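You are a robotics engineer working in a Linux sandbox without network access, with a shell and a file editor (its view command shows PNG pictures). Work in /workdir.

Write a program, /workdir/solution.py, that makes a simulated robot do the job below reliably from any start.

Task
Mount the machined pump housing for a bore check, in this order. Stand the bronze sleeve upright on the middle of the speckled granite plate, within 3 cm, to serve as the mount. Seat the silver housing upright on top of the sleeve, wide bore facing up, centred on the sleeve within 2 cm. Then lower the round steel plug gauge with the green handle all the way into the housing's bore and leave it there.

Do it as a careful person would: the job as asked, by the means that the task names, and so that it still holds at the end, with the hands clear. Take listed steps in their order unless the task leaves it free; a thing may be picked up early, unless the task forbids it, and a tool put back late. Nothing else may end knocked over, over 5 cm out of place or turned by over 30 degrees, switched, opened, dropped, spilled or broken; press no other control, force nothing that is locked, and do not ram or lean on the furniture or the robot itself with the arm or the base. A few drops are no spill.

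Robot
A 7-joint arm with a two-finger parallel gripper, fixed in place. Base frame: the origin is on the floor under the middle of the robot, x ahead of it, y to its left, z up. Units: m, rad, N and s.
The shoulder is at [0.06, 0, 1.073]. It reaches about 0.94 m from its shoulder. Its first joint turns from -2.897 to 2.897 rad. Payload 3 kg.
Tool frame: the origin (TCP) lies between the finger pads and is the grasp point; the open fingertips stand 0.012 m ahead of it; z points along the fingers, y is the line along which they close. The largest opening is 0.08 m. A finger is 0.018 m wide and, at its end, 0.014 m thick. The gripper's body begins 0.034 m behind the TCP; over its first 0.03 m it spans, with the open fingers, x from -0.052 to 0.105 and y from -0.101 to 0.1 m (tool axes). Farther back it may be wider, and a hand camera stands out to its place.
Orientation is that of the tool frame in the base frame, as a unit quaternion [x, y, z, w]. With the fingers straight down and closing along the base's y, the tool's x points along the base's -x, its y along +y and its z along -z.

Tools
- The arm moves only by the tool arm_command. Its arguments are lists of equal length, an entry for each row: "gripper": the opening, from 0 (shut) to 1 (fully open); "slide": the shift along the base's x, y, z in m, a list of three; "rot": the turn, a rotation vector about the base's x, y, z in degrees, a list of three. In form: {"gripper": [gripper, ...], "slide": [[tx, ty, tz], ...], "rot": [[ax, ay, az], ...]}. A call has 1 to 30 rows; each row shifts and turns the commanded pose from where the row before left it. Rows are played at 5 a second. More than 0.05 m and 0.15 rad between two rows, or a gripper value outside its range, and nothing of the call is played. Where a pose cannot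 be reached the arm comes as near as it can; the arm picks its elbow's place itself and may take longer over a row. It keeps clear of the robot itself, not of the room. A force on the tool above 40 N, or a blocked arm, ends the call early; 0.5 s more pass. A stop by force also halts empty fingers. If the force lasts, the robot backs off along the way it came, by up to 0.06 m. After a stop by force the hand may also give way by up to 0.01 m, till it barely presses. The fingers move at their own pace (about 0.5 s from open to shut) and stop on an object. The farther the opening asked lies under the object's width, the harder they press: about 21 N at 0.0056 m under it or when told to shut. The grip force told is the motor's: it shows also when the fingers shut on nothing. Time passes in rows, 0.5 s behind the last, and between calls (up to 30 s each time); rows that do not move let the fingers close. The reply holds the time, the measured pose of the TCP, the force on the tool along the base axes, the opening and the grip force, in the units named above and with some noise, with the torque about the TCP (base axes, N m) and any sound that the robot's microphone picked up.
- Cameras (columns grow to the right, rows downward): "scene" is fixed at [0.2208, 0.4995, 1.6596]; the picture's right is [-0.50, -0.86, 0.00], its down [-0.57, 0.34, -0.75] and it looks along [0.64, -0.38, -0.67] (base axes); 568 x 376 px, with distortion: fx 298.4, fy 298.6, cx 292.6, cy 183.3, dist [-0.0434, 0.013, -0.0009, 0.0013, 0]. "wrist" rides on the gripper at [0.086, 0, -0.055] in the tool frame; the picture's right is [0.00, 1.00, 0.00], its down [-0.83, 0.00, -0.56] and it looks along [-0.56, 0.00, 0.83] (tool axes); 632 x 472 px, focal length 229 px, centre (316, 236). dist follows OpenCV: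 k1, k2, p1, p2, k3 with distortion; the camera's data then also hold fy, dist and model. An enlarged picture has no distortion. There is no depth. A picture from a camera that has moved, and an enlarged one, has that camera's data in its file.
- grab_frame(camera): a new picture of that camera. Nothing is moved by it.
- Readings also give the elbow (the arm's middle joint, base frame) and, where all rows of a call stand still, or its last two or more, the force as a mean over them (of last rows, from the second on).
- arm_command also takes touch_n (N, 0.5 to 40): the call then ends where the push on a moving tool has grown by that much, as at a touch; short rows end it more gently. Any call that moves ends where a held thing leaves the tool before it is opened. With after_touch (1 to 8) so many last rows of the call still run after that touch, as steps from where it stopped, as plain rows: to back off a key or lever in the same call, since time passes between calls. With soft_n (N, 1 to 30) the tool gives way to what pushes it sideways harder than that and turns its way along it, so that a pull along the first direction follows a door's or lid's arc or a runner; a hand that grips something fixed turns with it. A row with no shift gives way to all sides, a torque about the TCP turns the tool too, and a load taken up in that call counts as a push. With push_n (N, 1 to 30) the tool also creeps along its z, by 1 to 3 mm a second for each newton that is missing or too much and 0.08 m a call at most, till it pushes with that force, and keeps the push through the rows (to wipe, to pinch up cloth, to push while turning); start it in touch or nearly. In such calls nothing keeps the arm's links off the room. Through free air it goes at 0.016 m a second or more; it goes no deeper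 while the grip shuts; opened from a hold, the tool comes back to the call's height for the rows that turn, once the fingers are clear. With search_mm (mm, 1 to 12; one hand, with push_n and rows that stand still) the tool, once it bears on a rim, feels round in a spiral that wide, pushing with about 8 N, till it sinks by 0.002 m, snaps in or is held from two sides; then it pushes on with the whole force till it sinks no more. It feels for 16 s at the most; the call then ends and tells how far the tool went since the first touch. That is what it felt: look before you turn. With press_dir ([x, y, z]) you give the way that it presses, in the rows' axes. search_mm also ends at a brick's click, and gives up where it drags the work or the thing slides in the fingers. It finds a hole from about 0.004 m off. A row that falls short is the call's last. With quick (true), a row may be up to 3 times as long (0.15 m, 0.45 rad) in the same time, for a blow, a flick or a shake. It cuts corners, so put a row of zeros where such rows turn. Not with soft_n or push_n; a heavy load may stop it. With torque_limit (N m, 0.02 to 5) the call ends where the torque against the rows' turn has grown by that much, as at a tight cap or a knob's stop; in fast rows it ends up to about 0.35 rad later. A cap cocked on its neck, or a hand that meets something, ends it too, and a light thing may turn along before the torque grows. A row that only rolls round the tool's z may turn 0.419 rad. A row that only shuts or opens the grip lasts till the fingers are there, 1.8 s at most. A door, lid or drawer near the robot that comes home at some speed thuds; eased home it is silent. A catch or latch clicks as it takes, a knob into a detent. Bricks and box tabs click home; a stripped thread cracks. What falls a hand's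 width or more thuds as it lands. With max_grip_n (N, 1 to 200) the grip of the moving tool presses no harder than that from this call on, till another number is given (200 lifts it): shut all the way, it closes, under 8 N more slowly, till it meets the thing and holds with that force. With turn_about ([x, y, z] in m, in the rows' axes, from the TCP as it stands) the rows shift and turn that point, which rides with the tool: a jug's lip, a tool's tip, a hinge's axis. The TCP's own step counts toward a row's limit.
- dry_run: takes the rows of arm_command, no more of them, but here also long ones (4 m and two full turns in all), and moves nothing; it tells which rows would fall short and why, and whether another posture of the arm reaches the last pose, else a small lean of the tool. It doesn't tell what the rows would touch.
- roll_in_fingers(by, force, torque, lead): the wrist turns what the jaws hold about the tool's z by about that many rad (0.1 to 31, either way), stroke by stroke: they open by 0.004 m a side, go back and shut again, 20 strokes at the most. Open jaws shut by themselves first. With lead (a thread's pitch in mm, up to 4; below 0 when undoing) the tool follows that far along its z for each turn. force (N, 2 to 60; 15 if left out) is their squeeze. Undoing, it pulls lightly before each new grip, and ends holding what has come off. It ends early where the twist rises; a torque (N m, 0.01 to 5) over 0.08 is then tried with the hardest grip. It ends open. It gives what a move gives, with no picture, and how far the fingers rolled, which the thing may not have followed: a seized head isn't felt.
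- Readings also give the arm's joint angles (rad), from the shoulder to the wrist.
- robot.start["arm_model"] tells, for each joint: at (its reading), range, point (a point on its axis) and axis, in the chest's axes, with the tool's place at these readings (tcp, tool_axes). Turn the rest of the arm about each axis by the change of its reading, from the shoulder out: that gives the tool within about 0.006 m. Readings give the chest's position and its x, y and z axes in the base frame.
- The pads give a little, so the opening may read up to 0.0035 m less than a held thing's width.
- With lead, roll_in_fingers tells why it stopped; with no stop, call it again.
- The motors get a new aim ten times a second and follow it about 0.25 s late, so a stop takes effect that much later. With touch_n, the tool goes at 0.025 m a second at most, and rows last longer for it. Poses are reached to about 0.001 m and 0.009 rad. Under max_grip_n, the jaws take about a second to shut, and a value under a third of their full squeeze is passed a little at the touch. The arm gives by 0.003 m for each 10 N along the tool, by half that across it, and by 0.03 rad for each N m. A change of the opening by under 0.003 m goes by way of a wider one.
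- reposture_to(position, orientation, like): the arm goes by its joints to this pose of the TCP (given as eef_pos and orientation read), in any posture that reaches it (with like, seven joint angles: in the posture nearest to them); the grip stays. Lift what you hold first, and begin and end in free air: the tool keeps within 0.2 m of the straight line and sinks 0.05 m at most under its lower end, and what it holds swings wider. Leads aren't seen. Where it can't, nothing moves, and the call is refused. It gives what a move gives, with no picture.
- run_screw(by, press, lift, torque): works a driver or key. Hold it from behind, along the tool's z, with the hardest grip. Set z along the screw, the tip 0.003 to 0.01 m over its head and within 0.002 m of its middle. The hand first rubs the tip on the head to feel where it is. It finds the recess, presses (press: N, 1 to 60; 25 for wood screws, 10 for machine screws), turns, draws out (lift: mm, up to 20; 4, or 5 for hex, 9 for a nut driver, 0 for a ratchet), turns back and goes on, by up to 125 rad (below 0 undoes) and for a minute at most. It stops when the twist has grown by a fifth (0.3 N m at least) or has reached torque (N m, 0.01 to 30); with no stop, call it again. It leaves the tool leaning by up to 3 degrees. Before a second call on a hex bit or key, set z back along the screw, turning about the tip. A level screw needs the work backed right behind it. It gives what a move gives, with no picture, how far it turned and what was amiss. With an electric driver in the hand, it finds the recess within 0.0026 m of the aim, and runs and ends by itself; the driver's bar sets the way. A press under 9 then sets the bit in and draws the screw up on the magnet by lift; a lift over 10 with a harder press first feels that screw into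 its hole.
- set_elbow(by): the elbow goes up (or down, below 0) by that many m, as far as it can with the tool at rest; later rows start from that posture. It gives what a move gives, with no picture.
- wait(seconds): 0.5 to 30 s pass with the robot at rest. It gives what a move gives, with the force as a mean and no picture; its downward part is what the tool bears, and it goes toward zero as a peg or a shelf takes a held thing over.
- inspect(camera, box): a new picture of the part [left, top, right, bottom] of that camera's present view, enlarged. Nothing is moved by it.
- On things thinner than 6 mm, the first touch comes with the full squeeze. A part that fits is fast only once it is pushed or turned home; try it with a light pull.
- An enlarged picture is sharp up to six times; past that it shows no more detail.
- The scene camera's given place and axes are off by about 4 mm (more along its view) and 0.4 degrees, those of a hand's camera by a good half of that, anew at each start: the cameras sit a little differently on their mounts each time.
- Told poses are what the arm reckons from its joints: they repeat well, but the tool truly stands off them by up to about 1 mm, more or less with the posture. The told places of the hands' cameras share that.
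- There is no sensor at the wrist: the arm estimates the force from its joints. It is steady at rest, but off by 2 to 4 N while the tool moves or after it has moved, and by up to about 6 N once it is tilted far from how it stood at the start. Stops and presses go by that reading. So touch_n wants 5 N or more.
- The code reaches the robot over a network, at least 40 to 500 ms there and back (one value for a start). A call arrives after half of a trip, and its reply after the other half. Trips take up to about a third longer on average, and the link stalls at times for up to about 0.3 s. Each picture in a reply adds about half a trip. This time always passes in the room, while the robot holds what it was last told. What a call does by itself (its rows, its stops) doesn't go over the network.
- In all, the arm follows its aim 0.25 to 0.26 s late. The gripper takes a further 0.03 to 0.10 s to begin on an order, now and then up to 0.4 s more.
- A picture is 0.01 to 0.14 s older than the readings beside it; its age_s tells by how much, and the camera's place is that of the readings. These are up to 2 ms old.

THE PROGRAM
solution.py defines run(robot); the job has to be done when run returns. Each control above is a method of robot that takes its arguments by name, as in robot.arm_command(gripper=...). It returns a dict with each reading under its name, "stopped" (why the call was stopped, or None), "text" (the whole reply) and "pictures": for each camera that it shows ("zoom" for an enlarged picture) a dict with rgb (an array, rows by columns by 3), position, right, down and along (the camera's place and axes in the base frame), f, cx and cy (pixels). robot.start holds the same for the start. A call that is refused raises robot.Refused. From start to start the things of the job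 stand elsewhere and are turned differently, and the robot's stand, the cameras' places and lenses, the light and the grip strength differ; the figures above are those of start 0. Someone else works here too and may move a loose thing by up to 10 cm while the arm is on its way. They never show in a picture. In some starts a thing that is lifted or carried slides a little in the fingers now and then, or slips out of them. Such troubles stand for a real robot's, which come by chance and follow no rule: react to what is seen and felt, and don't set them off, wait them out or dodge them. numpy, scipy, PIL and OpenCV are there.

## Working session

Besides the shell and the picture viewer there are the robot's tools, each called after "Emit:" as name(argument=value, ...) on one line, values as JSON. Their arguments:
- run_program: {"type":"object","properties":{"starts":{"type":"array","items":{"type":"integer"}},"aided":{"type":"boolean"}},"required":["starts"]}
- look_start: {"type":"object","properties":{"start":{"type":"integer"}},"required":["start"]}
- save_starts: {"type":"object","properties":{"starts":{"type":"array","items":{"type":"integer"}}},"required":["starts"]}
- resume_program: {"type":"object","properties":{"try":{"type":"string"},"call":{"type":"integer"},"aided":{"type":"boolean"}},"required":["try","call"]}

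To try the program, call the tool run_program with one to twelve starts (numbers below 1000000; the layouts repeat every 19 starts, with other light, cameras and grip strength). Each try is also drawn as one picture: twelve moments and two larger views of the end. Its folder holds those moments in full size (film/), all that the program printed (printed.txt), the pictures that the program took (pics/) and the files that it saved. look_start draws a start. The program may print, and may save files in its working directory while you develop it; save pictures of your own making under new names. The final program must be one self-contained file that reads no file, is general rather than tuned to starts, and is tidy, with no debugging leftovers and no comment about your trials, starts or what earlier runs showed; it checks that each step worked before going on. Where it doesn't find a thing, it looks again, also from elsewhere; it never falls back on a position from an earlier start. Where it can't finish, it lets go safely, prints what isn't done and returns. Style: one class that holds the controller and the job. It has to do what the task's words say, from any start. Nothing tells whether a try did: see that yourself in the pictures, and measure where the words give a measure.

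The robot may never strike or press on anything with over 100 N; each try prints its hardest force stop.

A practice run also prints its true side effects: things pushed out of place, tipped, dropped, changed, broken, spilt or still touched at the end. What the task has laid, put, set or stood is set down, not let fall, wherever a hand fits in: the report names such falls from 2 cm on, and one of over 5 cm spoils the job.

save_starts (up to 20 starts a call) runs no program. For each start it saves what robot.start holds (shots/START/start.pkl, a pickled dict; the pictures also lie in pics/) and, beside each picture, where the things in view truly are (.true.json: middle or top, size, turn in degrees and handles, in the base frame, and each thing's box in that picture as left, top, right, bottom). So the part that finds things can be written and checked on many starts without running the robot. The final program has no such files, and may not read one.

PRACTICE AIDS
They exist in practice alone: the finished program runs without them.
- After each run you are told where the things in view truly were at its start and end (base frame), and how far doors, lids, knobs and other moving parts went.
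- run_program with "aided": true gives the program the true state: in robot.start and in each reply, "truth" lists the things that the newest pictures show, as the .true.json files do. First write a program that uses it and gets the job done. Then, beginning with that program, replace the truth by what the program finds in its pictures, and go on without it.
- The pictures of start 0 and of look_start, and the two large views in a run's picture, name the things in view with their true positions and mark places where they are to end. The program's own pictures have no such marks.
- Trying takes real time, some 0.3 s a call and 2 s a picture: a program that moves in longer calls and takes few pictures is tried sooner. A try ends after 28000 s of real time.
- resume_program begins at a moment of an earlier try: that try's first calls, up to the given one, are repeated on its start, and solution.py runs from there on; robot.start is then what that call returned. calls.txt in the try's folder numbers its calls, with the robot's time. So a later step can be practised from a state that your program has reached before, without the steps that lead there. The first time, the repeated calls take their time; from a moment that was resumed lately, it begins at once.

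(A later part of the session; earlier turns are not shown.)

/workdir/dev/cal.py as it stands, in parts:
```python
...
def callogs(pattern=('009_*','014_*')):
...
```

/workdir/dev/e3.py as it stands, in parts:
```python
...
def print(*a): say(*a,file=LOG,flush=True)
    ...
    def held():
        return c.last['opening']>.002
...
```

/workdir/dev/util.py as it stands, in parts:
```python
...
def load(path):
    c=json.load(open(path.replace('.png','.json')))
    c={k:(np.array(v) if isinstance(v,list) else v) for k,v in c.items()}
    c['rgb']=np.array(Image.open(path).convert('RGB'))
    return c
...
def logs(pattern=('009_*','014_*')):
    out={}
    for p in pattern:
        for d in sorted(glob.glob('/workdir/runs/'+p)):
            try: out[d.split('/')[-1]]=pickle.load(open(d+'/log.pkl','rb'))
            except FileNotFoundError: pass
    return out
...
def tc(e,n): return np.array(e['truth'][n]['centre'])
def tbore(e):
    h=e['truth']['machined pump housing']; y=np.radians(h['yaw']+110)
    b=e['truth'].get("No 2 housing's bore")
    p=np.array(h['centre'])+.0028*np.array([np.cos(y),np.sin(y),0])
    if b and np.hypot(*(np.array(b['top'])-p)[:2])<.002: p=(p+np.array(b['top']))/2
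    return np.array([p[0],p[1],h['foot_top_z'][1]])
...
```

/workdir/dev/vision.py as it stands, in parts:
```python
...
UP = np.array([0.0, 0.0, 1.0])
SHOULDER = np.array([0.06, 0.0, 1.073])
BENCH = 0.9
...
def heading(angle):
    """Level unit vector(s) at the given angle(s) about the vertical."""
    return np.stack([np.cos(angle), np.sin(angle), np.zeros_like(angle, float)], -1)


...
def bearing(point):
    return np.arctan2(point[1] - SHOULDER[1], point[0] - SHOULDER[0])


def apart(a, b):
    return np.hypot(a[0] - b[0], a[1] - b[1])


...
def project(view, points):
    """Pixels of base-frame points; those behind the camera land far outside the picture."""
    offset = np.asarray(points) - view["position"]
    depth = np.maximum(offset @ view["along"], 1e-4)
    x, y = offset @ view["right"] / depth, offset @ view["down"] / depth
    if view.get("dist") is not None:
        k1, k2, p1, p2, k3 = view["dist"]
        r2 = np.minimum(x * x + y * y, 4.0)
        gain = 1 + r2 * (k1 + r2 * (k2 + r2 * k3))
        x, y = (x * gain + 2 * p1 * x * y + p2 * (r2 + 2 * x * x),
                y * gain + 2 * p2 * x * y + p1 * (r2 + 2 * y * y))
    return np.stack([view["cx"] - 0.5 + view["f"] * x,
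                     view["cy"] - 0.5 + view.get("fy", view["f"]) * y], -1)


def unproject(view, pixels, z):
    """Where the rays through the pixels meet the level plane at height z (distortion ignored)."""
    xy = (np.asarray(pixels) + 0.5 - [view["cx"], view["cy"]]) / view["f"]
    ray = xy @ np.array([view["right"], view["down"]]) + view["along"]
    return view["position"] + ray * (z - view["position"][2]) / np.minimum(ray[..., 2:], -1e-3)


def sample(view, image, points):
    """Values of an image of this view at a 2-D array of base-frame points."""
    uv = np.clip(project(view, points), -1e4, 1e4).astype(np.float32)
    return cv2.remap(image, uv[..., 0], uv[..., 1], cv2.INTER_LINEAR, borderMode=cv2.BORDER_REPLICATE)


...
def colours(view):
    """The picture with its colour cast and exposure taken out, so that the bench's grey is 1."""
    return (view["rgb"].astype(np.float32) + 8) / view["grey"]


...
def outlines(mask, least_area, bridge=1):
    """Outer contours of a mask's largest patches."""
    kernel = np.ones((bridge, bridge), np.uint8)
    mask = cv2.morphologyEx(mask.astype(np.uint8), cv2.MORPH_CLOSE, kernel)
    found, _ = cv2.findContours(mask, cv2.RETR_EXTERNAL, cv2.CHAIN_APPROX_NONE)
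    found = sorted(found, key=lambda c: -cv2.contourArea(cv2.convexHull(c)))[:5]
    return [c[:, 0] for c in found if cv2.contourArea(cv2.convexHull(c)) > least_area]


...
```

View /tmp/s.png

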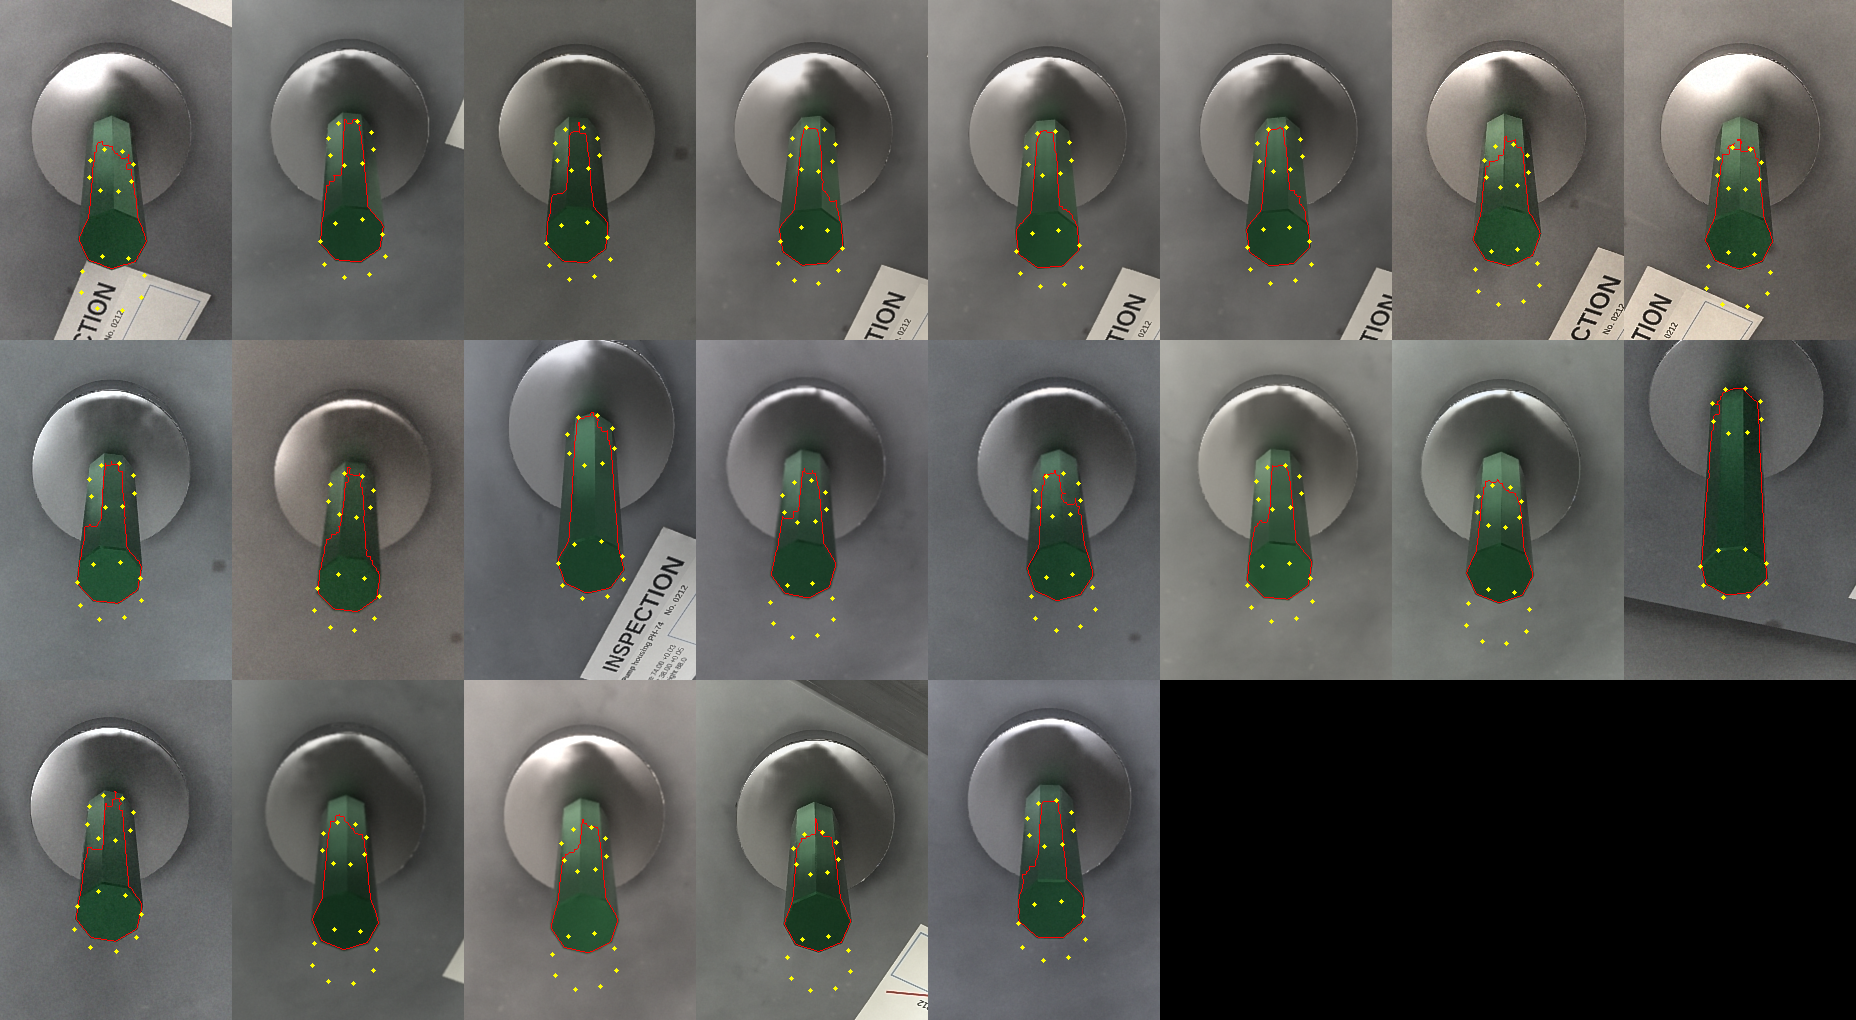

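```bash
cd /workdir && cat > /tmp/a.py <<'E'
import sys,time; sys.path.insert(0,'dev')
from cal import *
np.set_printoptions(suppress=True,precision=1,linewidth=250,floatmode='fixed',sign=' ')
L=callogs()
for name,tags in(('plug gauge',('gauge_up','gauge_over','gauge_rim','gauge_in')),('machined pump housing',('housing_lift','housing_up','housing_near','housing_over')),('bronze sleeve',('sleeve_up','sleeve_over'))):
  print(name)
  for k,l in L.items():
    out=k[4:].ljust(8)
    for e in l:
        if e['tag'] in tags or e['tag']=='lost':
            c=tc(e,name); y=e['R'].apply([0,1,0]); x=np.cross(y,UP); d=c-e['p']
            if e['tag']=='lost': out+=' |LOST'; continue
            out+=f" |{np.array([d@x,d@y,d[2]])*1000} {e['truth'][name]['tilt']}"
    print(out)
E
python3 /tmp/a.py; cat runs/014_start15/log.txt | cut -c1-200 | sed -n 20,100p
```

```text
plug gauge
start0   |[ -0.0  -1.9 -40.7] 0 |[  0.5  -1.3 -40.1] 0 |[  0.1  -1.0 -40.2] 1 |[  0.0  -1.9 -40.9] 0
start1   |[ -0.4   0.6 -39.4] 0 |[ -0.5   0.7 -39.8] 0 |[ -1.0   0.8 -39.0] 0 |[ -0.2   1.1 -39.1] 0
start11  |[  0.2   0.8 -40.9] 0 |[ -0.1   1.2 -40.8] 0 |[ -0.1   1.1 -41.4] 0 |[  0.0   0.7 -40.3] 0
start14  |[   0.1   -4.3 -128.4] 0 |LOST |[  -3.8  -11.6 -128.1] 0 |LOST |[ -0.1  -0.6 -40.2] 0 |[  0.2  -0.5 -39.8] 0 |[ -0.2  -0.8 -40.4] 0 |[  0.0  -0.5 -39.7] 0
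start2   |[ -0.5   0.6 -40.9] 0 |[ -0.6   0.3 -40.8] 0 |[ -1.3  -0.2 -40.8] 0 |[ -1.0   0.8 -39.9] 0
start3   |[ -0.0   0.2 -40.8] 0 |[  0.8  -0.2 -39.9] 0 |[  0.6   0.2 -39.5] 0 |[  0.5  -0.5 -39.8] 1
start10  |[ -0.5   0.9 -40.5] 0 |[ -0.7   1.3 -40.3] 0 |[ -0.8   1.3 -40.0] 0 |[ -0.1   0.7 -40.0] 0
start13  |[ -0.4   0.4 -40.5] 0 |[ -0.2   0.1 -41.0] 0 |[ -0.5  -0.3 -41.2] 0 |[ -0.1  -0.4 -40.3] 0
start15  |LOST |LOST |LOST |[  0.1  -0.4 -40.6] 0 |[ -0.2   0.6 -40.4] 0 |[ -0.0  -0.3 -40.6] 0 |[ -0.8  -0.1 -40.6] 0
start17  |[ -0.1  -0.6 -39.8] 1 |[ -0.2   0.1 -40.3] 1 |[  0.4  -0.1 -40.0] 1 |[ -0.2  -0.1 -40.2] 0
start18  |[  1.2  -0.3 -40.8] 0 |[  1.6   0.2 -41.0] 0 |[  1.5  -0.3 -40.3] 0 |[  0.9   0.4 -40.2] 0
start4   |[  1.6   0.5 -40.6] 0 |[  1.0   0.6 -40.5] 1 |[  1.4   0.0 -40.6] 1 |[  1.1   0.4 -40.0] 0
start5   |LOST |[ -0.2   0.4 -40.6] 0 |LOST |[  1.2   0.2 -39.6] 0 |[  1.0   1.1 -39.5] 0 |[  1.1  -0.2 -39.5] 0 |[  1.4   0.4 -38.9] 0
start6   |[  2.2   0.4 -40.7] 0 |[  2.7  -0.2 -40.4] 0 |[  2.6   0.4 -39.9] 0 |[  1.6   0.2 -39.9] 0
start7   |[ -0.4  -0.1 -40.8] 1 |[ -0.7   0.1 -41.3] 1 |[ -1.4  -0.4 -41.4] 1 |[ -1.4  -0.1 -40.9] 0
start8   |[ -0.2  -0.2 -40.7] 0 |[ -0.3   0.3 -40.6] 0 |[ -0.1  -0.2 -41.2] 0 |[  0.6  -0.0 -40.1] 0
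start9   |[  0.2  -0.6 -39.7] 0 |[ -0.3   0.1 -39.6] 0 |[ -0.2  -0.4 -40.5] 0 |[ -0.1  -0.5 -39.6] 0
machined pump housing
start0   |[ -2.0 -43.6 -27.6] 3 |[ -1.8 -44.5 -27.0] 3 |[ -2.5 -45.0 -27.3] 3 |[ -2.0 -44.2 -26.8] 3
start1   |[  0.1 -43.4 -25.1] 0 |[  0.6 -43.1 -24.8] 0 |[  0.7 -42.4 -25.4] 1 |[  0.1 -42.7 -24.8] 1
start11  |[  3.2 -41.6 -25.5] 0 |[  3.5 -41.5 -24.9] 0 |[  3.9 -41.8 -25.3] 1 |[  3.7 -42.2 -24.8] 0
start14  |[ -3.2  41.0 -28.4] 4 |[ -2.9  40.8 -32.9] 4 |[ -1.6  41.0 -39.5] 4 |[ -1.6  40.9 -39.6] 4 |LOST |LOST
start2   |[ -2.0  43.3 -25.7] 1 |[ -1.8  43.1 -25.2] 1 |[ -1.7  43.0 -26.5] 1 |[ -2.7  42.5 -26.1] 1
start3   |[ -1.4 -44.9 -25.6] 0 |[ -0.5 -44.5 -25.3] 0 |[ -1.2 -44.2 -25.3] 1 |[ -0.7 -44.3 -26.2] 1
start10  |[  0.8  45.2 -25.4] 1 |[  0.7  45.1 -25.5] 0 |[  1.8  45.0 -25.3] 1 |[  1.2  45.0 -25.2] 0
start13  |[  1.9  44.1 -25.2] 1 |[  1.5  43.4 -26.0] 1 |[  2.1  43.8 -26.1] 1 |[  2.0  43.6 -26.0] 1
start15  |[  1.9  43.6 -25.3] 0 |[  96.4  -82.0 -176.8] 0 |LOST |[ 84.1 -86.9 -76.2] 0 |LOST |[ 84.1 -86.9 -76.8] 0 |LOST
start17  |[  0.2 -43.1 -19.6] 1 |[ -0.4 -43.6 -18.7] 1 |[ -0.7 -43.2 -19.7] 2 |[ -0.5 -43.4 -19.4] 2
start18  |[ -1.7 -44.2 -25.7] 0 |[ -1.1 -43.6 -26.0] 0 |[ -1.1 -43.5 -25.5] 0 |[ -1.1 -43.9 -25.1] 0
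start4   |[  2.3 -42.6 -26.0] 2 |[  2.2 -42.2 -25.5] 2 |[  2.1 -42.4 -26.7] 2 |[  2.3 -42.0 -25.4] 2
start5   |[  1.1  41.2 -76.1] 0 |LOST |[  1.5  44.2 -24.8] 0 |[  1.0  44.3 -25.3] 0 |[  1.8  44.7 -25.0] 1 |[  2.1  44.1 -24.9] 1 |LOST
start6   |[ -2.3 -43.4 -25.6] 1 |[ -2.2 -43.3 -25.6] 1 |[ -1.7 -43.3 -30.5] 1 |[ -2.7 -43.1 -33.3] 1
start7   |[  1.1  44.4 -24.8] 1 |[  1.7  44.9 -25.0] 1 |[  1.7  44.4 -24.4] 1 |[  1.7  44.7 -25.0] 1
start8   |[  0.4  43.6 -25.2] 1 |[  1.3  43.2 -24.9] 0 |[  0.8  44.0 -29.3] 1 |[  0.9  43.7 -28.9] 1
start9   |[ -2.8  42.3 -26.5] 1 |[ -3.0  42.7 -26.1] 1 |[ -2.7  42.7 -25.6] 1 |[ -2.9  42.7 -25.6] 1
bronze sleeve
start0   |[-0.4 -0.8 -7.2] 0 |[ 0.2 -0.6 -8.0] 0
start1   |[-0.2  0.9 -6.9] 0 |[-1.3  0.6 -7.1] 0
start11  |[-0.5  0.9 -6.5] 0 |[-0.8  0.5 -7.3] 0
start14  |[-0.0 -0.4 -7.4] 0 |[ 0.3 -1.2 -7.5] 0 |LOST |LOST
start2   |[-1.3 -0.0 -6.6] 0 |[-1.3 -0.3 -6.7] 1
start3   |[ 0.3 -0.1 -7.4] 0 |[ 0.5 -0.1 -7.7] 0
start10  |[ 0.6  0.4 -6.4] 0 |[ 1.5  0.8 -6.3] 0
start13  |[-0.4 -0.2 -7.2] 0 |[-0.2  0.5 -7.7] 0
start15  |[-0.1  0.3 -6.8] 0 |[ 0.2  0.3 -6.9] 0 |LOST |LOST |LOST
start17  |[ 0.2  0.1 -7.2] 0 |[ 0.0  0.9 -6.5] 0
start18  |[-0.4 -0.2 -7.2] 0 |[-0.0 -0.2 -7.3] 0
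start4   |[-1.2  0.2 -6.6] 0 |[-1.1 -0.4 -8.0] 0
start5   |[-0.5  0.7 -8.0] 0 |[-0.8  0.7 -8.4] 0 |LOST |LOST
start6   |[ 1.0 -0.3 -7.8] 0 |[ 0.3  0.7 -7.7] 0
start7   |[ 0.8  0.6 -6.8] 0 |[ 0.3 -0.5 -6.6] 0
start8   |[-0.7 -0.1 -7.1] 0 |[-0.9  0.1 -7.2] 0
start9   |[-0.4  0.3 -7.3] 0 |[-0.4 -0.0 -6.5] 0
grip p [0.7218 0.2643 0.9838] e [0. 0. 0.] [ 0. -2.  2.] F [-0.6, 0.7, 0.4] M [-0.17, -0.02, 0.12] 0.08 
move p [0.7203 0.2641 1.0299] e [-0.7  0.1 -0.1] [ 0. -2.  2.] F [-1.7, 0.7, -0.5] M [-0.01, -0.12, -0.05] 0.08 
move p [0.7202 0.2638 1.1138] e [-0.8 -0.2 -0.2] [-5. -5.  7.] F [-1.5, 0.2, 0.5] M [-0.18, -0.18, -0.07] 0.08 
     sleeve_done bronze sleeve [0.721, 0.264, 0.977] yaw -154.0 tilt 0 [0.95, 1.004]
move p [0.7202 0.2634 1.1298] e [-0.8 -0.6 -0.2] [-5. -5.  7.] F [-1.0, 0.4, 0.2] M [-0.26, -0.13, -0.18] 0.0361 
move p [0.3789 0.663  1.0982] e [-0.1  0.   0.2] [-6. -6. -1.] F [-0.6, 0.0, 1.0] M [-0.03, -0.14, -0.06] 0.0361 
     housing machined pump housing [0.379, 0.666, 0.944] yaw 162.0 tilt 0 [0.9, 0.988]
     housing No 2 housing's bore [0.379, 0.663, 0.934] yaw -174.0 tilt None None
grip 145 -27.305638321356398 -1.0 0.0
move p [0.404  0.6281 1.018 ] e [-0.6 -1.   0. ] [-3. -5. -0.] F [-1.5, 1.0, 1.0] M [-0.32, -0.13, 0.06] 0.0361 
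     housing_low machined pump housing [0.379, 0.666, 0.944] yaw 162.0 tilt 0 [0.9, 0.988]
     housing_low No 2 housing's bore [0.379, 0.663, 0.934] yaw -174.0 tilt None None
move p [0.4039 0.6285 0.9691] e [-0.7 -0.6  0.1] [-5. -4.  3.] F [0.1, 0.1, 1.3] M [-0.13, 0.17, -0.04] 0.0361 
grip p [0.404  0.6286 0.9693] e [-0.6 -0.5  0.3] [-2. -1.  2.] F [-0.2, -1.2, 2.3] M [0.03, 0.25, -0.07] 0.0114 
move p [0.404  0.6283 1.0203] e [-0.6 -0.8  0.3] [-1. -4.  8.] F [0.3, 1.0, -9.4] M [-0.52, -0.21, 0.04] 0.0114 
     housing_lift machined pump housing [0.379, 0.664, 0.995] yaw 164.0 tilt 0 [0.95, 1.039]
     housing_lift No 2 housing's bore [0.379, 0.661, 0.985] yaw -172.0 tilt None None
move p [0.3861 0.5923 1.1208] e [-1.1 -0.7  0.8] [-2. -7. -0.] F [-1.3, -0.4, 0.6] M [-0.08, -0.14, 0.06] 0.0 stopped in row 8: the held thing left the tool; th
     housing_up machined pump housing [0.513, 0.584, 0.944] yaw 152.0 tilt 0 [0.9, 0.988]
     housing_up No 2 housing's bore [0.379, 0.661, 0.985] yaw -172.0 tilt None None
move p [0.3857 0.5923 1.1502] e [-0.4  0.   0.2] [0. 0. 0.] F [0.0, 0.9, -0.1] M [-0.24, 0.17, 0.01] 0.0 
     lost machined pump housing [0.513, 0.584, 0.944] yaw 152.0 tilt 0 [0.9, 0.988]
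     lost No 2 housing's bore [0.379, 0.661, 0.985] yaw -172.0 tilt None None
move p [0.3865 0.5925 1.1309] e [0.4 0.2 0.9] [0. 0. 0.] F [0.0, 0.3, 0.8] M [-0.19, -0.05, -0.05] 0.036 
move p [0.3786 0.6615 1.0992] e [-0.4  0.5  1.2] [-2. -4.  5.] F [0.8, 1.2, 1.8] M [-0.29, 0.02, -0.1] 0.036 
     housing machined pump housing [0.513, 0.584, 0.944] yaw 152.0 tilt 0 [0.9, 0.988]
     housing No 2 housing's bore [0.379, 0.661, 0.985] yaw -172.0 tilt None None
grip 145 -37.237944951824446 -1.0 0.0
move p [0.3989 0.623  1.0188] e [ 0.6 -0.1  0.8] [ 0.  0. -3.] F [-0.9, -0.2, 0.9] M [-0.09, -0.04, -0.01] 0.036 
     housing_low machined pump housing [0.513, 0.584, 0.944] yaw 152.0 tilt 0 [0.9, 0.988]
     housing_low No 2 housing's bore [0.379, 0.661, 0.985] yaw -172.0 tilt None None
move p [0.3983 0.623  0.9694] e [ 0.  -0.1  0.4] [-0.  2. -1.] F [-1.0, -0.3, -0.3] M [-0.19, -0.09, -0.07] 0.036 
grip p [0.3983 0.623  0.9693] e [ 0.  -0.1  0.3] [-0.  2. -1.] F [-1.1, 0.0, -0.1] M [-0.2, -0.07, -0.04] 0.0 
move p [0.3986 0.6233 1.0202] e [0.3 0.2 0.2] [-0.  2. -1.] F [-1.2, 0.2, 0.2] M [-0.2, -0.16, 0.01] 0.0 
     housing_lift machined pump housing [0.513, 0.584, 0.944] yaw 152.0 tilt 0 [0.9, 0.988]
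     housing_lift No 2 housing's bore [0.379, 0.661, 0.985] yaw -172.0 tilt None None
move p [0.3981 0.6229 1.1504] e [-0.2 -0.2  0.4] [-0.  2. -1.] F [-1.1, 0.9, 0.2] M [-0.21, -0.02, -0.11] 0.0 
     lost machined pump housing [0.513, 0.584, 0.944] yaw 152.0 tilt 0 [0.9, 0.988]
     lost No 2 housing's bore [0.379, 0.661, 0.985] yaw -172.0 tilt None None
move p [0.3984 0.6229 1.1301] e [ 0.1 -0.2  0.1] [-0.  2. -1.] F [-1.5, 0.2, 1.0] M [-0.13, -0.13, -0.04] 0.036 
move p [0.3788 0.6612 1.0988] e [-0.2  0.2  0.8] [-1.  2.  0.] F [0.4, -0.8, 1.0] M [-0.14, 0.17, -0.09] 0.036 
     housing machined pump housing [0.513, 0.584, 0.944] yaw 152.0 tilt 0 [0.9, 0.988]
     housing No 2 housing's bore [0.379, 0.661, 0.985] yaw -172.0 tilt None None
grip 145 -37.237944951824446 -1.0 0.0
move p [0.3986 0.6228 1.0176] e [ 0.3 -0.3 -0.4] [ 1.  2. -5.] F [-1.3, 0.1, 0.8] M [-0.24, -0.14, -0.07] 0.036 
     housing_low machined pump housing [0.513, 0.584, 0.944] yaw 152.0 tilt 0 [0.9, 0.988]
     housing_low No 2 housing's bore [0.379, 0.661, 0.985] yaw -172.0 tilt None None
move p [0.3984 0.6229 0.9688] e [ 0.1 -0.2 -0.2] [ 1.  2. -1.] F [-0.6, -0.5, 1.7] M [0.02, -0.04, 0.1] 0.036 
grip p [0.3984 0.6229 0.9688] e [ 0.1 -0.2 -0.2] [ 1.  2. -1.] F [-0.5, -0.6, 1.5] M [0.0, 0.01, 0.05] 0.0 
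move p [0.3988 0.6232 1.0208] e [0.5 0.1 0.8] [ 1.  2. -1.] F [0.1, 0.7, 0.4] M [-0.17, 0.01, -0.06] 0.0 
     housing_lift machined pump housing [0.513, 0.584, 0.944] yaw 152.0 tilt 0 [0.9, 0.988]
     housing_lift No 2 housing's bore [0.379, 0.661, 0.985] yaw -172.0 tilt None None
move p [0.3981 0.6228 1.1504] e [-0.2 -0.3  0.4] [ 2.  0. -1.] F [-0.8, -0.1, 0.4] M [-0.14, -0.15, -0.1] 0.0 
     lost machined pump housing [0.513, 0.584, 0.944] yaw 152.0 tilt 0 [0.9, 0.988]
     lost No 2 housing's bore [0.379, 0.661, 0.985] yaw -172.0 tilt None None
move p [0.3989 0.6227 1.2001] e [ 0.6 -0.4  0.1] [ 1.  2. -3.] F [-0.2, 0.1, -1.6] M [-0.07, -0.01, 0.0] 0.0559 
move p [0.3202 0.4718 1.1353] e [ 0.2 -0.2  0.3] [ 6.  1. -1.] F [0.3, -0.6, 0.1] M [0.05, 0.0, 0.1] 0.0559 
     gauge plug gauge [0.32, 0.472, 0.962] yaw 25.0 tilt 0 [0.9, 1.025]
move p [0.3201 0.4725 1.0549] e [ 0.1  0.5 -0.1] [-1.  4. -1.] F [-0.5, 1.0, 0.1] M [-0.28, -0.04, 0.02] 0.0559 
     gauge_low plug gauge [0.32, 0.472, 0.962] yaw 25.0 tilt 0 [0.9, 1.025]
move p [0.3202 0.472  1.0033] e [0.2 0.  0.3] [-2.  5.  1.] F [-0.1, 0.5, 0.7] M [-0.16, 0.04, -0.1] 0.0559 
grip p [0.3203 0.4717 1.0034] e [ 0.3 -0.3  0.4] [-1.  4. -1.] F [0.4, -0.9, 1.2] M [-0.55, 0.09, -0.07] 0.0203 
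move p [0.3197 0.4722 1.0896] e [-0.3  0.2 -0.4] [-1.  4. -1.] F [0.2, 1.3, -8.8] M [-0.43, -0.02, -0.16] 0.0203 
     gauge_up plug gauge [0.32, 0.472, 1.049] yaw 25.0 tilt 0 [0.986, 1.111]
move p [0.3316 0.509  1.09  ] e [0.3 0.7 0. ] [-2.  5. -2.] F [0.2, 0.5, -7.8] M [-0.16, 0.0, -0.17] 0.0203 
move p [0.3312 0.5086 1.2101] e [-0.1  0.3  0.1] [-3.  7. -5.] F [-0.1, 0.0, -8.4] M [-0.16, -0.06, -0.14] 0.0203 
move p [0.3796 0.6619 1.2094] e [ 0.6  0.9 -0.6] [-2.  0. -1.] F [-1.0, 0.4, -8.5] M [-0.19, -0.01, -0.09] 0.0203 
     gauge_over plug gauge [0.379, 0.662, 1.169] yaw 42.0 tilt 0 [1.106, 1.231]
     gauge_over machined pump housing [0.513, 0.584, 0.944] yaw 152.0 tilt 0 [0.9, 0.988]
     gauge_over No 2 housing's bore [0.513, 0.581, 0.934] yaw 176.0 tilt None None
off [0.0001 0.0004]
move p [0.514  0.5817 1.2102] e [0.9 0.3 0.2] [ 1. -1.  0.] F [-1.4, 0.8, -7.4] M [-0.3, 0.0, -0.18] 0.0203 
move p [0.5137 0.5822 1.1696] e [ 0.6  0.8 -0.4] [-2.  0. -1.] F [-0.9, 0.3, -9.3] M [-0.24, -0.07, -0.14] 0.0203 
     gauge_rim plug gauge [0.514, 0.582, 1.129] yaw 42.0 tilt 0 [1.066, 1.192]
     gauge_rim machined pump housing [0.513, 0.584, 0.944] yaw 152.0 tilt 0 [0.9, 0.988]
     gauge_rim No 2 housing's bore [0.513, 0.581, 0.934] yaw 176.0 tilt None None
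move p [0.5133 0.5817 1.0896] e [  0.2   0.3 -80.4] [-3.  2. -1.] F [-0.2, 0.5, -8.2] M [-0.23, -0.03, 0.02] 0.0203 
     gauge_in plug gauge [0.513, 0.581, 1.049] yaw 42.0 tilt 0 [0.986, 1.111]
     gauge_in machined pump housing [0.513, 0.584, 0.944] yaw 152.0 tilt 0 [0.9, 0.988]
     gauge_in No 2 housing's bore [0.513, 0.581, 0.934] yaw 176.0 tilt None None
grip p [0.5134 0.5818 1.0897] e [0.1 0.1 0.1] [0. 0. 0.] F [-0.2, -0.1, 1.3] M [-0.12, -0.19, 0.12] 0.0603 
```

```bash
cd /workdir && grep -n -A7 "^grip [0-9]" runs/014_start17/log.txt | cut -c1-220 | tail -9; for s in runs/009_* runs/014_*; do echo -n "$s: "; grep -h "^grip [0-9]" $s/log.txt $s/printed.txt 2>/dev/null| tail -1; done; cat > /tmp/a.py <<'E'
import sys,time,pickle,json,glob; sys.path.insert(0,'dev')
from cal import *
np.set_printoptions(suppress=True,precision=2,linewidth=250,floatmode='fixed',sign=' ')
for s in range(19):
    st=pickle.load(open(f'shots/{s}/start.pkl','rb')); v=st['pictures']['scene']
    v={k:(np.array(x) if isinstance(x,list) else x) for k,x in v.items()}
    P=unproject(v,np.array([v['cx'],v['cy']]),BENCH)
    T={}
    for f in glob.glob(f'shots/{s}/pics/*.true.json'):
        j=json.load(open(f)); j=j if isinstance(j,list) else j.get('things',j)
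        for t in j: T[t['name']]=t
    b=[np.degrees(bearing(T[n]['centre'])) for n in ('bronze sleeve','plug gauge','granite surface plate','machined pump housing') if n in T]
    print(s,round(np.degrees(bearing(P))),round(apart(P,SHOULDER),2),np.round(b).astype(int),'tcp',round(np.degrees(bearing(st['eef_pos']))),round(apart(st['eef_pos'],SHOULDER),2),[(n,t.get('centre'),t.get('size')) for n,t in T.items() if 'stamp' in n])
print(T.keys(), {k:type(x) for k,x in v.items()}, st.keys())
E
python3 /tmp/a.py
```

```text
--
37:grip 145 -34.056902950248244 1.0 22.0
38-move p [0.5435 0.6798 0.9978] e [ -2.4  -0.6 -20.2] [  6. -10.  -2.] F [1.1, -1.1, 0.0] M [0.14, 0.07, 0.19] 0.0361 
39-     housing_low machined pump housing [0.558, 0.637, 0.944] yaw -37.0 tilt 0 [0.9, 0.988]
40-     housing_low No 2 housing's bore [0.559, 0.64, 0.934] yaw -13.0 tilt None None
41-move p [0.5433 0.6796 0.9619] e [-2.6 -0.8 -7.1] [  3. -13.  -3.] F [0.3, -0.9, 0.4] M [0.2, -0.05, 0.21] 0.0361 stopped in row 2: the force on the tool changed by
42-grip p [0.544  0.6792 0.9621] e [ 0.7 -0.4  0.2] [-2.  6.  4.] F [2.3, -2.1, 0.1] M [0.07, -0.47, 0.25] 0.0123 
43-move p [0.5466 0.6808 1.0196] e [ 0.7  0.4 -0.4] [5. 7. 1.] F [0.6, -1.7, -9.4] M [0.54, 0.23, 0.11] 0.0123 
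44-     housing_lift machined pump housing [0.56, 0.64, 1.0] yaw -39.0 tilt 1 [0.955, 1.046]
runs/009_start0: grip 145 -19.90184305480252 1.0 8.0
runs/009_start1: grip 145 -20.051032841677987 1.0 29.000000000000004
runs/009_start11: grip 55 -36.08672431787147 1.0 20.0
runs/009_start14: grip 45 6.12020334630503 -1.0 14.0
runs/009_start2: grip 45 33.24900957123431 -1.0 11.0
runs/009_start3: grip 135 10.78578007753711 1.0 0.0
runs/014_start10: grip 135 -23.03605950291627 -1.0 3.0000000000000004
runs/014_start13: grip 145 -32.511942651698924 -1.0 0.0
runs/014_start15: grip 145 -37.237944951824446 -1.0 0.0
runs/014_start16: grip 135 37.77626876360505 1.0 1.0
runs/014_start17: grip 145 -34.056902950248244 1.0 22.0
runs/014_start18: grip 145 -6.223341830182066 1.0 0.0
runs/014_start4: grip 45 16.059096009939093 1.0 4.0
runs/014_start5: grip 145 -25.987781211310676 -1.0 0.0
runs/014_start6: grip 145 -3.23114759999436 1.0 0.0
runs/014_start7: grip 135 3.6496757247662472 -1.0 5.0
runs/014_start8: grip 145 -11.595632263554421 -1.0 0.0
runs/014_start9: grip 45 26.003793499930357 -1.0 0.0
0 4 0.9 [ -8  21 -19   2] tcp -1 0.31 []
1 54 1.71 [ -9  18 -15  10] tcp 51 0.35 []
2 51 0.73 [ 46  65  23  48] tcp 76 0.53 []
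3 131 0.5 [ 62  46  12  42] tcp 59 0.44 []
4 31 0.5 [ 40  65  27  53] tcp 58 0.37 []
5 65 1.57 [ 52  61  25  46] tcp 96 0.5 []
6 85 0.41 [ 48  67  22  52] tcp 93 0.49 []
7 77 0.31 [ 61  70  28  56] tcp 93 0.45 []
8 68 0.57 [ 41  72  34  61] tcp 74 0.54 []
9 61 0.33 [ 44  66  19  49] tcp 58 0.36 []
10 -8 0.33 [ 35  42  14  54] tcp 32 0.34 []
11 38 0.39 [ 47  47  26  59] tcp 29 0.41 []
12 24 0.45 [ 36  58  16  42] tcp -11 0.32 []
13 64 0.54 [ 66  67  22  49] tcp 66 0.5 []
14 79 0.43 [ 35  65  22  59] tcp 87 0.43 []
15 86 0.44 [ 46  61  22  64] tcp 15 0.34 []
16 64 0.62 [ 81  83  45  61] tcp 114 0.51 []
17 31 0.63 [ 39  50  19  46] tcp 3 0.32 []
18 -11 0.71 [ 37  61  27  50] tcp 68 0.44 []
dict_keys(['bronze sleeve', 'granite surface plate', 'machined pump housing', 'plug gauge', "No 2 housing's bore", 'blotted card']) {'position': <class 'numpy.ndarray'>, 'right': <class 'numpy.ndarray'>, 'down': <class 'numpy.ndarray'>, 'along': <class 'numpy.ndarray'>, 'f': <class 'float'>, 'cx': <class 'float'>, 'cy': <class 'float'>, 'fy': <class 'float'>, 'dist': <class 'numpy.ndarray'>, 'model': <class 'str'>, 'age_s': <class 'float'>, 'rgb': <class 'numpy.ndarray'>} dict_keys(['stopped', 'text', 'clock', 'eef_pos', 'orientation', 'ft_force', 'moment', 'opening', 'finger_force', 'joint angles', 'elbow', 'chest position', 'chest axes', 'pictures', 'arm_model'])
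```

```bash
cd /workdir && cat > solution.py <<'E'
"""Stand the sleeve on the granite plate, seat the pump housing on it and lower the plug gauge in.

Everything is found with the wrist camera. A thing is described by its foot (the middle of its
underside) and its yaw. A step that goes wrong raises RuntimeError; the hand is then freed, the
bench is looked at again and the job goes on from the first step that doesn't hold.
"""
from types import SimpleNamespace

import cv2
import numpy as np
from scipy import ndimage
from scipy.optimize import least_squares
from scipy.spatial.transform import Rotation

UP = np.array([0.0, 0.0, 1.0])

# The robot.
SHOULDER = np.array([0.06, 0.0, 1.073])
WRIST_LENGTH, WRIST_OFFSET, ARM_SPAN = 0.207, 0.088, 0.70
FULL_OPENING = 0.08
PAD_MIDDLE, PAD_SPACING = np.array([-0.0012, 0.0, 0.0033]), 0.092
FINGER_ROW = 290

# The bench and the parts.
BENCH = 0.9
PLATE_SIZE = np.array([0.2, 0.3, 0.05])
PLATE_TOP = BENCH + PLATE_SIZE[2]
SLEEVE = SimpleNamespace(height=0.054, radius=0.037, depth=0.02, opening=0.08, width=0.074, touch=5)
HOUSING = SimpleNamespace(height=0.088, radius=0.072, depth=0.021, opening=0.036, width=0.012, touch=12)
GAUGE = SimpleNamespace(height=0.125, radius=0.037, depth=0.025, opening=0.056, width=0.0205, touch=8)
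PARTS = {"sleeve": SLEEVE, "housing": HOUSING, "gauge": GAUGE}
SLEEVE_TOP = PLATE_TOP + SLEEVE.height
RIM_RADII, WALL_RADIUS, BORE_DEPTH = (0.037, 0.047), 0.0425, 0.052
BOLT_RADIUS, BOLT_ANGLES = 0.045, np.radians([34, 124, 209, 297, 329])
FREE_WALL_ANGLES = np.radians([45, 55, 135, 145])
DISC_HEIGHT, HANDLE_RADIUS = 0.024, 0.011

# The job.
STEPS = ("the sleeve stands on the middle of the plate", "the housing is seated on the sleeve",
         "the gauge is all the way in the bore")
CLEARANCE = 0.028
ROUNDS = 14


# Geometry

def heading(angle):
    """Level unit vector(s) at the given angle(s) about the vertical."""
    return np.stack([np.cos(angle), np.sin(angle), np.zeros_like(angle, float)], -1)


def wrap(angle, period=2 * np.pi):
    return (angle + period / 2) % period - period / 2


def at_height(point, z):
    return np.array([point[0], point[1], z])


def bearing(point):
    return np.arctan2(point[1] - SHOULDER[1], point[0] - SHOULDER[0])


def apart(a, b):
    """Distance seen from above."""
    return np.linalg.norm((np.asarray(a) - b)[..., :2], axis=-1)


def circle(radius, z, count=36, phase=0.0):
    return radius * heading(phase + np.arange(count) * 2 * np.pi / count) + z * UP


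def level_grid(centre, half, step):
    ticks = np.arange(-round(half / step), round(half / step) + 1) * step
    x, y = np.meshgrid(ticks, ticks)
    return np.dstack([x, y, 0 * x]) + centre


def turned(points, yaw):
    return points @ Rotation.from_euler("z", yaw).as_matrix().T


def support(plate, points):
    """Height of the surface under the points."""
    local = turned(points - plate.foot, -plate.yaw)[..., :2]
    return np.where((np.abs(local) < PLATE_SIZE[:2] / 2).all(-1), PLATE_TOP, BENCH)


def upper_points(name, thing):
    """Points along a thing's upper edges, to keep clear of."""
    if name == "plate":
        return turned(level_grid(UP, 0.5, 0.05).reshape(-1, 3) * PLATE_SIZE, thing.yaw) + thing.foot
    edges = {"sleeve": [(SLEEVE.radius, SLEEVE.height)],
             "housing": [(RIM_RADII[1], HOUSING.height), (HOUSING.radius, HOUSING.height - 0.012)],
             "gauge": [(HANDLE_RADIUS, GAUGE.height), (GAUGE.radius, DISC_HEIGHT)]}[name]
    return np.vstack([circle(*edge) for edge in edges]) + thing.foot


def tool_frame(yaw, lean):
    """Fingers down and leaning forward along the yaw, with the camera behind them."""
    return Rotation.from_euler("ZY", [yaw, np.pi - lean])


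def least_lean(position, yaw):
    """The smallest forward lean with which the arm reaches a position."""
    leans = np.radians(np.arange(60))
    fingers = np.outer(np.sin(leans), heading(yaw)) - np.outer(np.cos(leans), UP)
    wrist = position - WRIST_LENGTH * fingers - SHOULDER
    along, across = (wrist * fingers).sum(1), np.linalg.norm(np.cross(wrist, fingers), axis=1)
    reached = np.hypot(along, across - WRIST_OFFSET) < ARM_SPAN
    return leans[reached.argmax() if reached.any() else -1]


def hand_gap(position, rotation, opening, points):
    """Least distance from the open hand to the points; below 0 where it would hit one."""
    local = rotation.inv().apply(points - position)
    local[:, 1] = np.abs(local[:, 1])
    boxes = (([-0.01, opening / 2, -1], [0.01, opening / 2 + 0.02, 0.012]),
             ([-0.052, -1, -1], [0.105, 0.101, -0.034]))
    return min(np.maximum(low - local, local - high).max(1).min() for low, high in boxes)


# Pictures

def project(view, points):
    """Pixels of base-frame points; those behind the camera land far outside the picture."""
    offset = points - view.position
    depth = np.maximum(offset @ view.axes[2], 1e-4)[..., None]
    return np.clip(view.centre + view.f * (offset @ view.axes[:2].T) / depth, -1e4, 1e4)


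def unproject(view, pixels, z):
    """Where the rays through the pixels meet the level plane at height z."""
    ray = (pixels - view.centre) / view.f @ view.axes[:2] + view.axes[2]
    return view.position + ray * (z - view.position[2]) / np.minimum(ray[..., 2:], -1e-3)


def sample(view, image, points):
    """Values of an image of this view at a 2-D array of base-frame points."""
    pixels = project(view, points).astype(np.float32)
    return cv2.remap(image.astype(np.float32), pixels, None, cv2.INTER_LINEAR, borderMode=cv2.BORDER_REPLICATE)


def blur(image, sigma):
    return cv2.GaussianBlur(image, (0, 0), sigma)


def shade(view):
    return np.log(view.colours.mean(2))


def bronze_mask(view):
    red, green, blue = cv2.split(blur(view.colours, 0.7))
    return (red > 1.3 * blue) & (red - green > 0.25 * (red - blue)) & (green > 0.95 * blue)


def green_mask(view):
    red, green, blue = cv2.split(blur(view.colours, 0.7))
    return (green > 1.25 * red) & (green > 1.1 * blue)


def filled(view, pixels):
    """Mask of the convex hull of some pixels."""
    mask = np.zeros(view.colours.shape[:2], np.uint8)
    return cv2.fillConvexPoly(mask, cv2.convexHull(np.round(pixels).astype(np.int32)), 1) > 0


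def outlines(mask, least_area):
    """Outer contours of a mask's largest patches."""
    mask = cv2.morphologyEx(mask.astype(np.uint8), cv2.MORPH_CLOSE, np.ones((5, 5), np.uint8))
    contours, _ = cv2.findContours(mask, cv2.RETR_EXTERNAL, cv2.CHAIN_APPROX_NONE)
    areas = [cv2.contourArea(cv2.convexHull(contour)) for contour in contours]
    return [contours[i][:, 0] for i in np.argsort(areas)[::-1][:5] if areas[i] > least_area]


def overlap(view, outline, corners):
    """How well a convex body's silhouette and a patch agree, from 0 to 1."""
    body, patch = filled(view, project(view, corners)), filled(view, outline)
    return (body & patch).sum() / (body | patch).sum()


def fit_silhouette(view, outline, shape, guess):
    """Parameters with which a convex body, shape(parameters) -> corners, follows a contour."""
    rows, columns = view.colours.shape[:2]
    pixels = outline[((outline > 1) & (outline < [columns - 2, rows - 2])).all(1)]
    if len(pixels) < 12:
        return np.array(guess)

    def gaps(parameters):
        corners = project(view, shape(parameters))
        corners = corners[cv2.convexHull(corners.astype(np.float32), returnPoints=False)[:, 0]]
        normals = (np.roll(corners, -1, 0) - corners) @ [[0, -1], [1, 0]]
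        normals /= np.linalg.norm(normals, axis=1, keepdims=True) + 1e-9
        return (pixels @ normals.T - (corners * normals).sum(1)).max(1) + 0.5

    for loss in ("soft_l1", "cauchy"):
        guess = least_squares(gaps, guess, loss=loss, f_scale=0.5 + 0.002 * len(outline), x_scale="jac",
                              max_nfev=25).x
    return guess


def fit_end(view, outline, z, radius, far, sides=72):
    """Middle and yaw of a standing prism's end at height z, from the near or far edge of its patch."""
    points = unproject(view, outline, z)
    outward = apart(points, view.position) * (1 if far else -1)
    tip = points[outward.argmax()]
    edge = points[outward > outward.max() - 0.8 * radius]
    guess = tip + (view.position - tip) / max(apart(tip, view.position), 1e-6) * (radius if far else -radius)
    sector = 2 * np.pi / sides

    def gaps(parameters):
        x, y = (edge[:, :2] - parameters[:2]).T
        askew = wrap(np.arctan2(y, x) - parameters[2] - sector / 2, sector)
        return np.hypot(x, y) * np.cos(askew) - radius * np.cos(sector / 2)

    best = min((least_squares(gaps, [*guess[:2], yaw], loss="soft_l1", f_scale=0.0003, x_scale=[1, 1, 100])
                for yaw in np.arange(3) * sector / 3), key=lambda fit: fit.cost)
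    return at_height(best.x, z), best.x[2]


def pad_offset(view, position, rotation):
    """How far from their true place the camera sees the open finger pads (tool axes), or None."""
    brightness = blur(view.colours.mean(2), 0.8)
    middles, areas = [], []
    for side in (-1, 1):
        column, row = project(view, position + rotation.apply([0.004, side * PAD_SPACING / 2, 0])).astype(int)
        window = brightness[row - 50:row + 50, column - 45:column + 45]
        dark = window < np.percentile(window, [5, 60]) @ [0.6, 0.4]
        patches, _ = ndimage.label(ndimage.binary_opening(dark, np.ones((3, 3))))
        pad = np.argwhere(patches == patches[50, 45])[:, ::-1]
        middles.append(pad.mean(0) + [column - 45, row - 50])
        areas.append(len(pad))
    if max(areas) > min(1.15 * min(areas), 3000):
        return None
    depth = PAD_SPACING * view.f / np.linalg.norm(middles[0] - middles[1])
    ray = (np.mean(middles, 0) - view.centre) / view.f @ view.axes[:2] + view.axes[2]
    return rotation.inv().apply(view.position + depth * ray - position) - PAD_MIDDLE


# Finding things

def find_plate(view, near, spread, hidden=None):
    """Match the plate's outline to the speckled area; hidden: corners of a body that may cover it."""
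    step = 0.004
    grid = level_grid(at_height(near, PLATE_TOP), spread + 0.2, step / 2)
    top = sample(view, shade(view), grid)
    gy, gx = np.gradient(np.clip(blur(top, 0.7) - blur(top, 2), -0.08, 0.08))
    xx, xy, yy = blur(gx * gx, 3), blur(gx * gy, 3), blur(gy * gy, 3)
    grain = np.sqrt(np.maximum((xx + yy) / 2 - np.hypot((xx - yy) / 2, xy), 0))
    seen = ~ndimage.binary_dilation(bronze_mask(view), iterations=6, border_value=1)
    seen[FINGER_ROW:] = False
    if hidden is not None:
        seen &= ~filled(view, project(view, hidden))
    votes = (np.clip((grain - 0.013) / 0.005, -1, 1) * sample(view, seen, grid))[::2, ::2]
    box = np.vstack([circle(0.5 ** 0.5, z, 4, np.pi / 4) for z in (0, 1)]) * PLATE_SIZE
    found = []
    for yaw in np.radians(np.arange(0, 180, 3)):
        corners = unproject(view, project(view, turned(box, yaw) + at_height(near, BENCH)), PLATE_TOP)
        cells = np.round(((corners - near)[:, :2] / step + 60) * 16).astype(np.int32)
        pattern = cv2.fillConvexPoly(np.zeros((121, 121), np.float32), cv2.convexHull(cells), 1, shift=4)
        match = cv2.filter2D(votes, -1, pattern, borderType=cv2.BORDER_CONSTANT)
        foot = at_height(grid[::2, ::2].reshape(-1, 3)[match.argmax()], BENCH)
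        found.append((match.max(), SimpleNamespace(foot=foot, yaw=yaw, score=match.max() / pattern.sum())))
    plate = max(found, key=lambda pair: pair[0])[1]
    return plate if plate.score > 0.35 else None


def find_sleeves(view, plate):
    """Bronze patches shaped like the standing sleeve."""
    body = np.vstack([circle(SLEEVE.radius, z) for z in (0, SLEEVE.height)])
    for outline in outlines(bronze_mask(view), 150):
        for z in (BENCH, PLATE_TOP):
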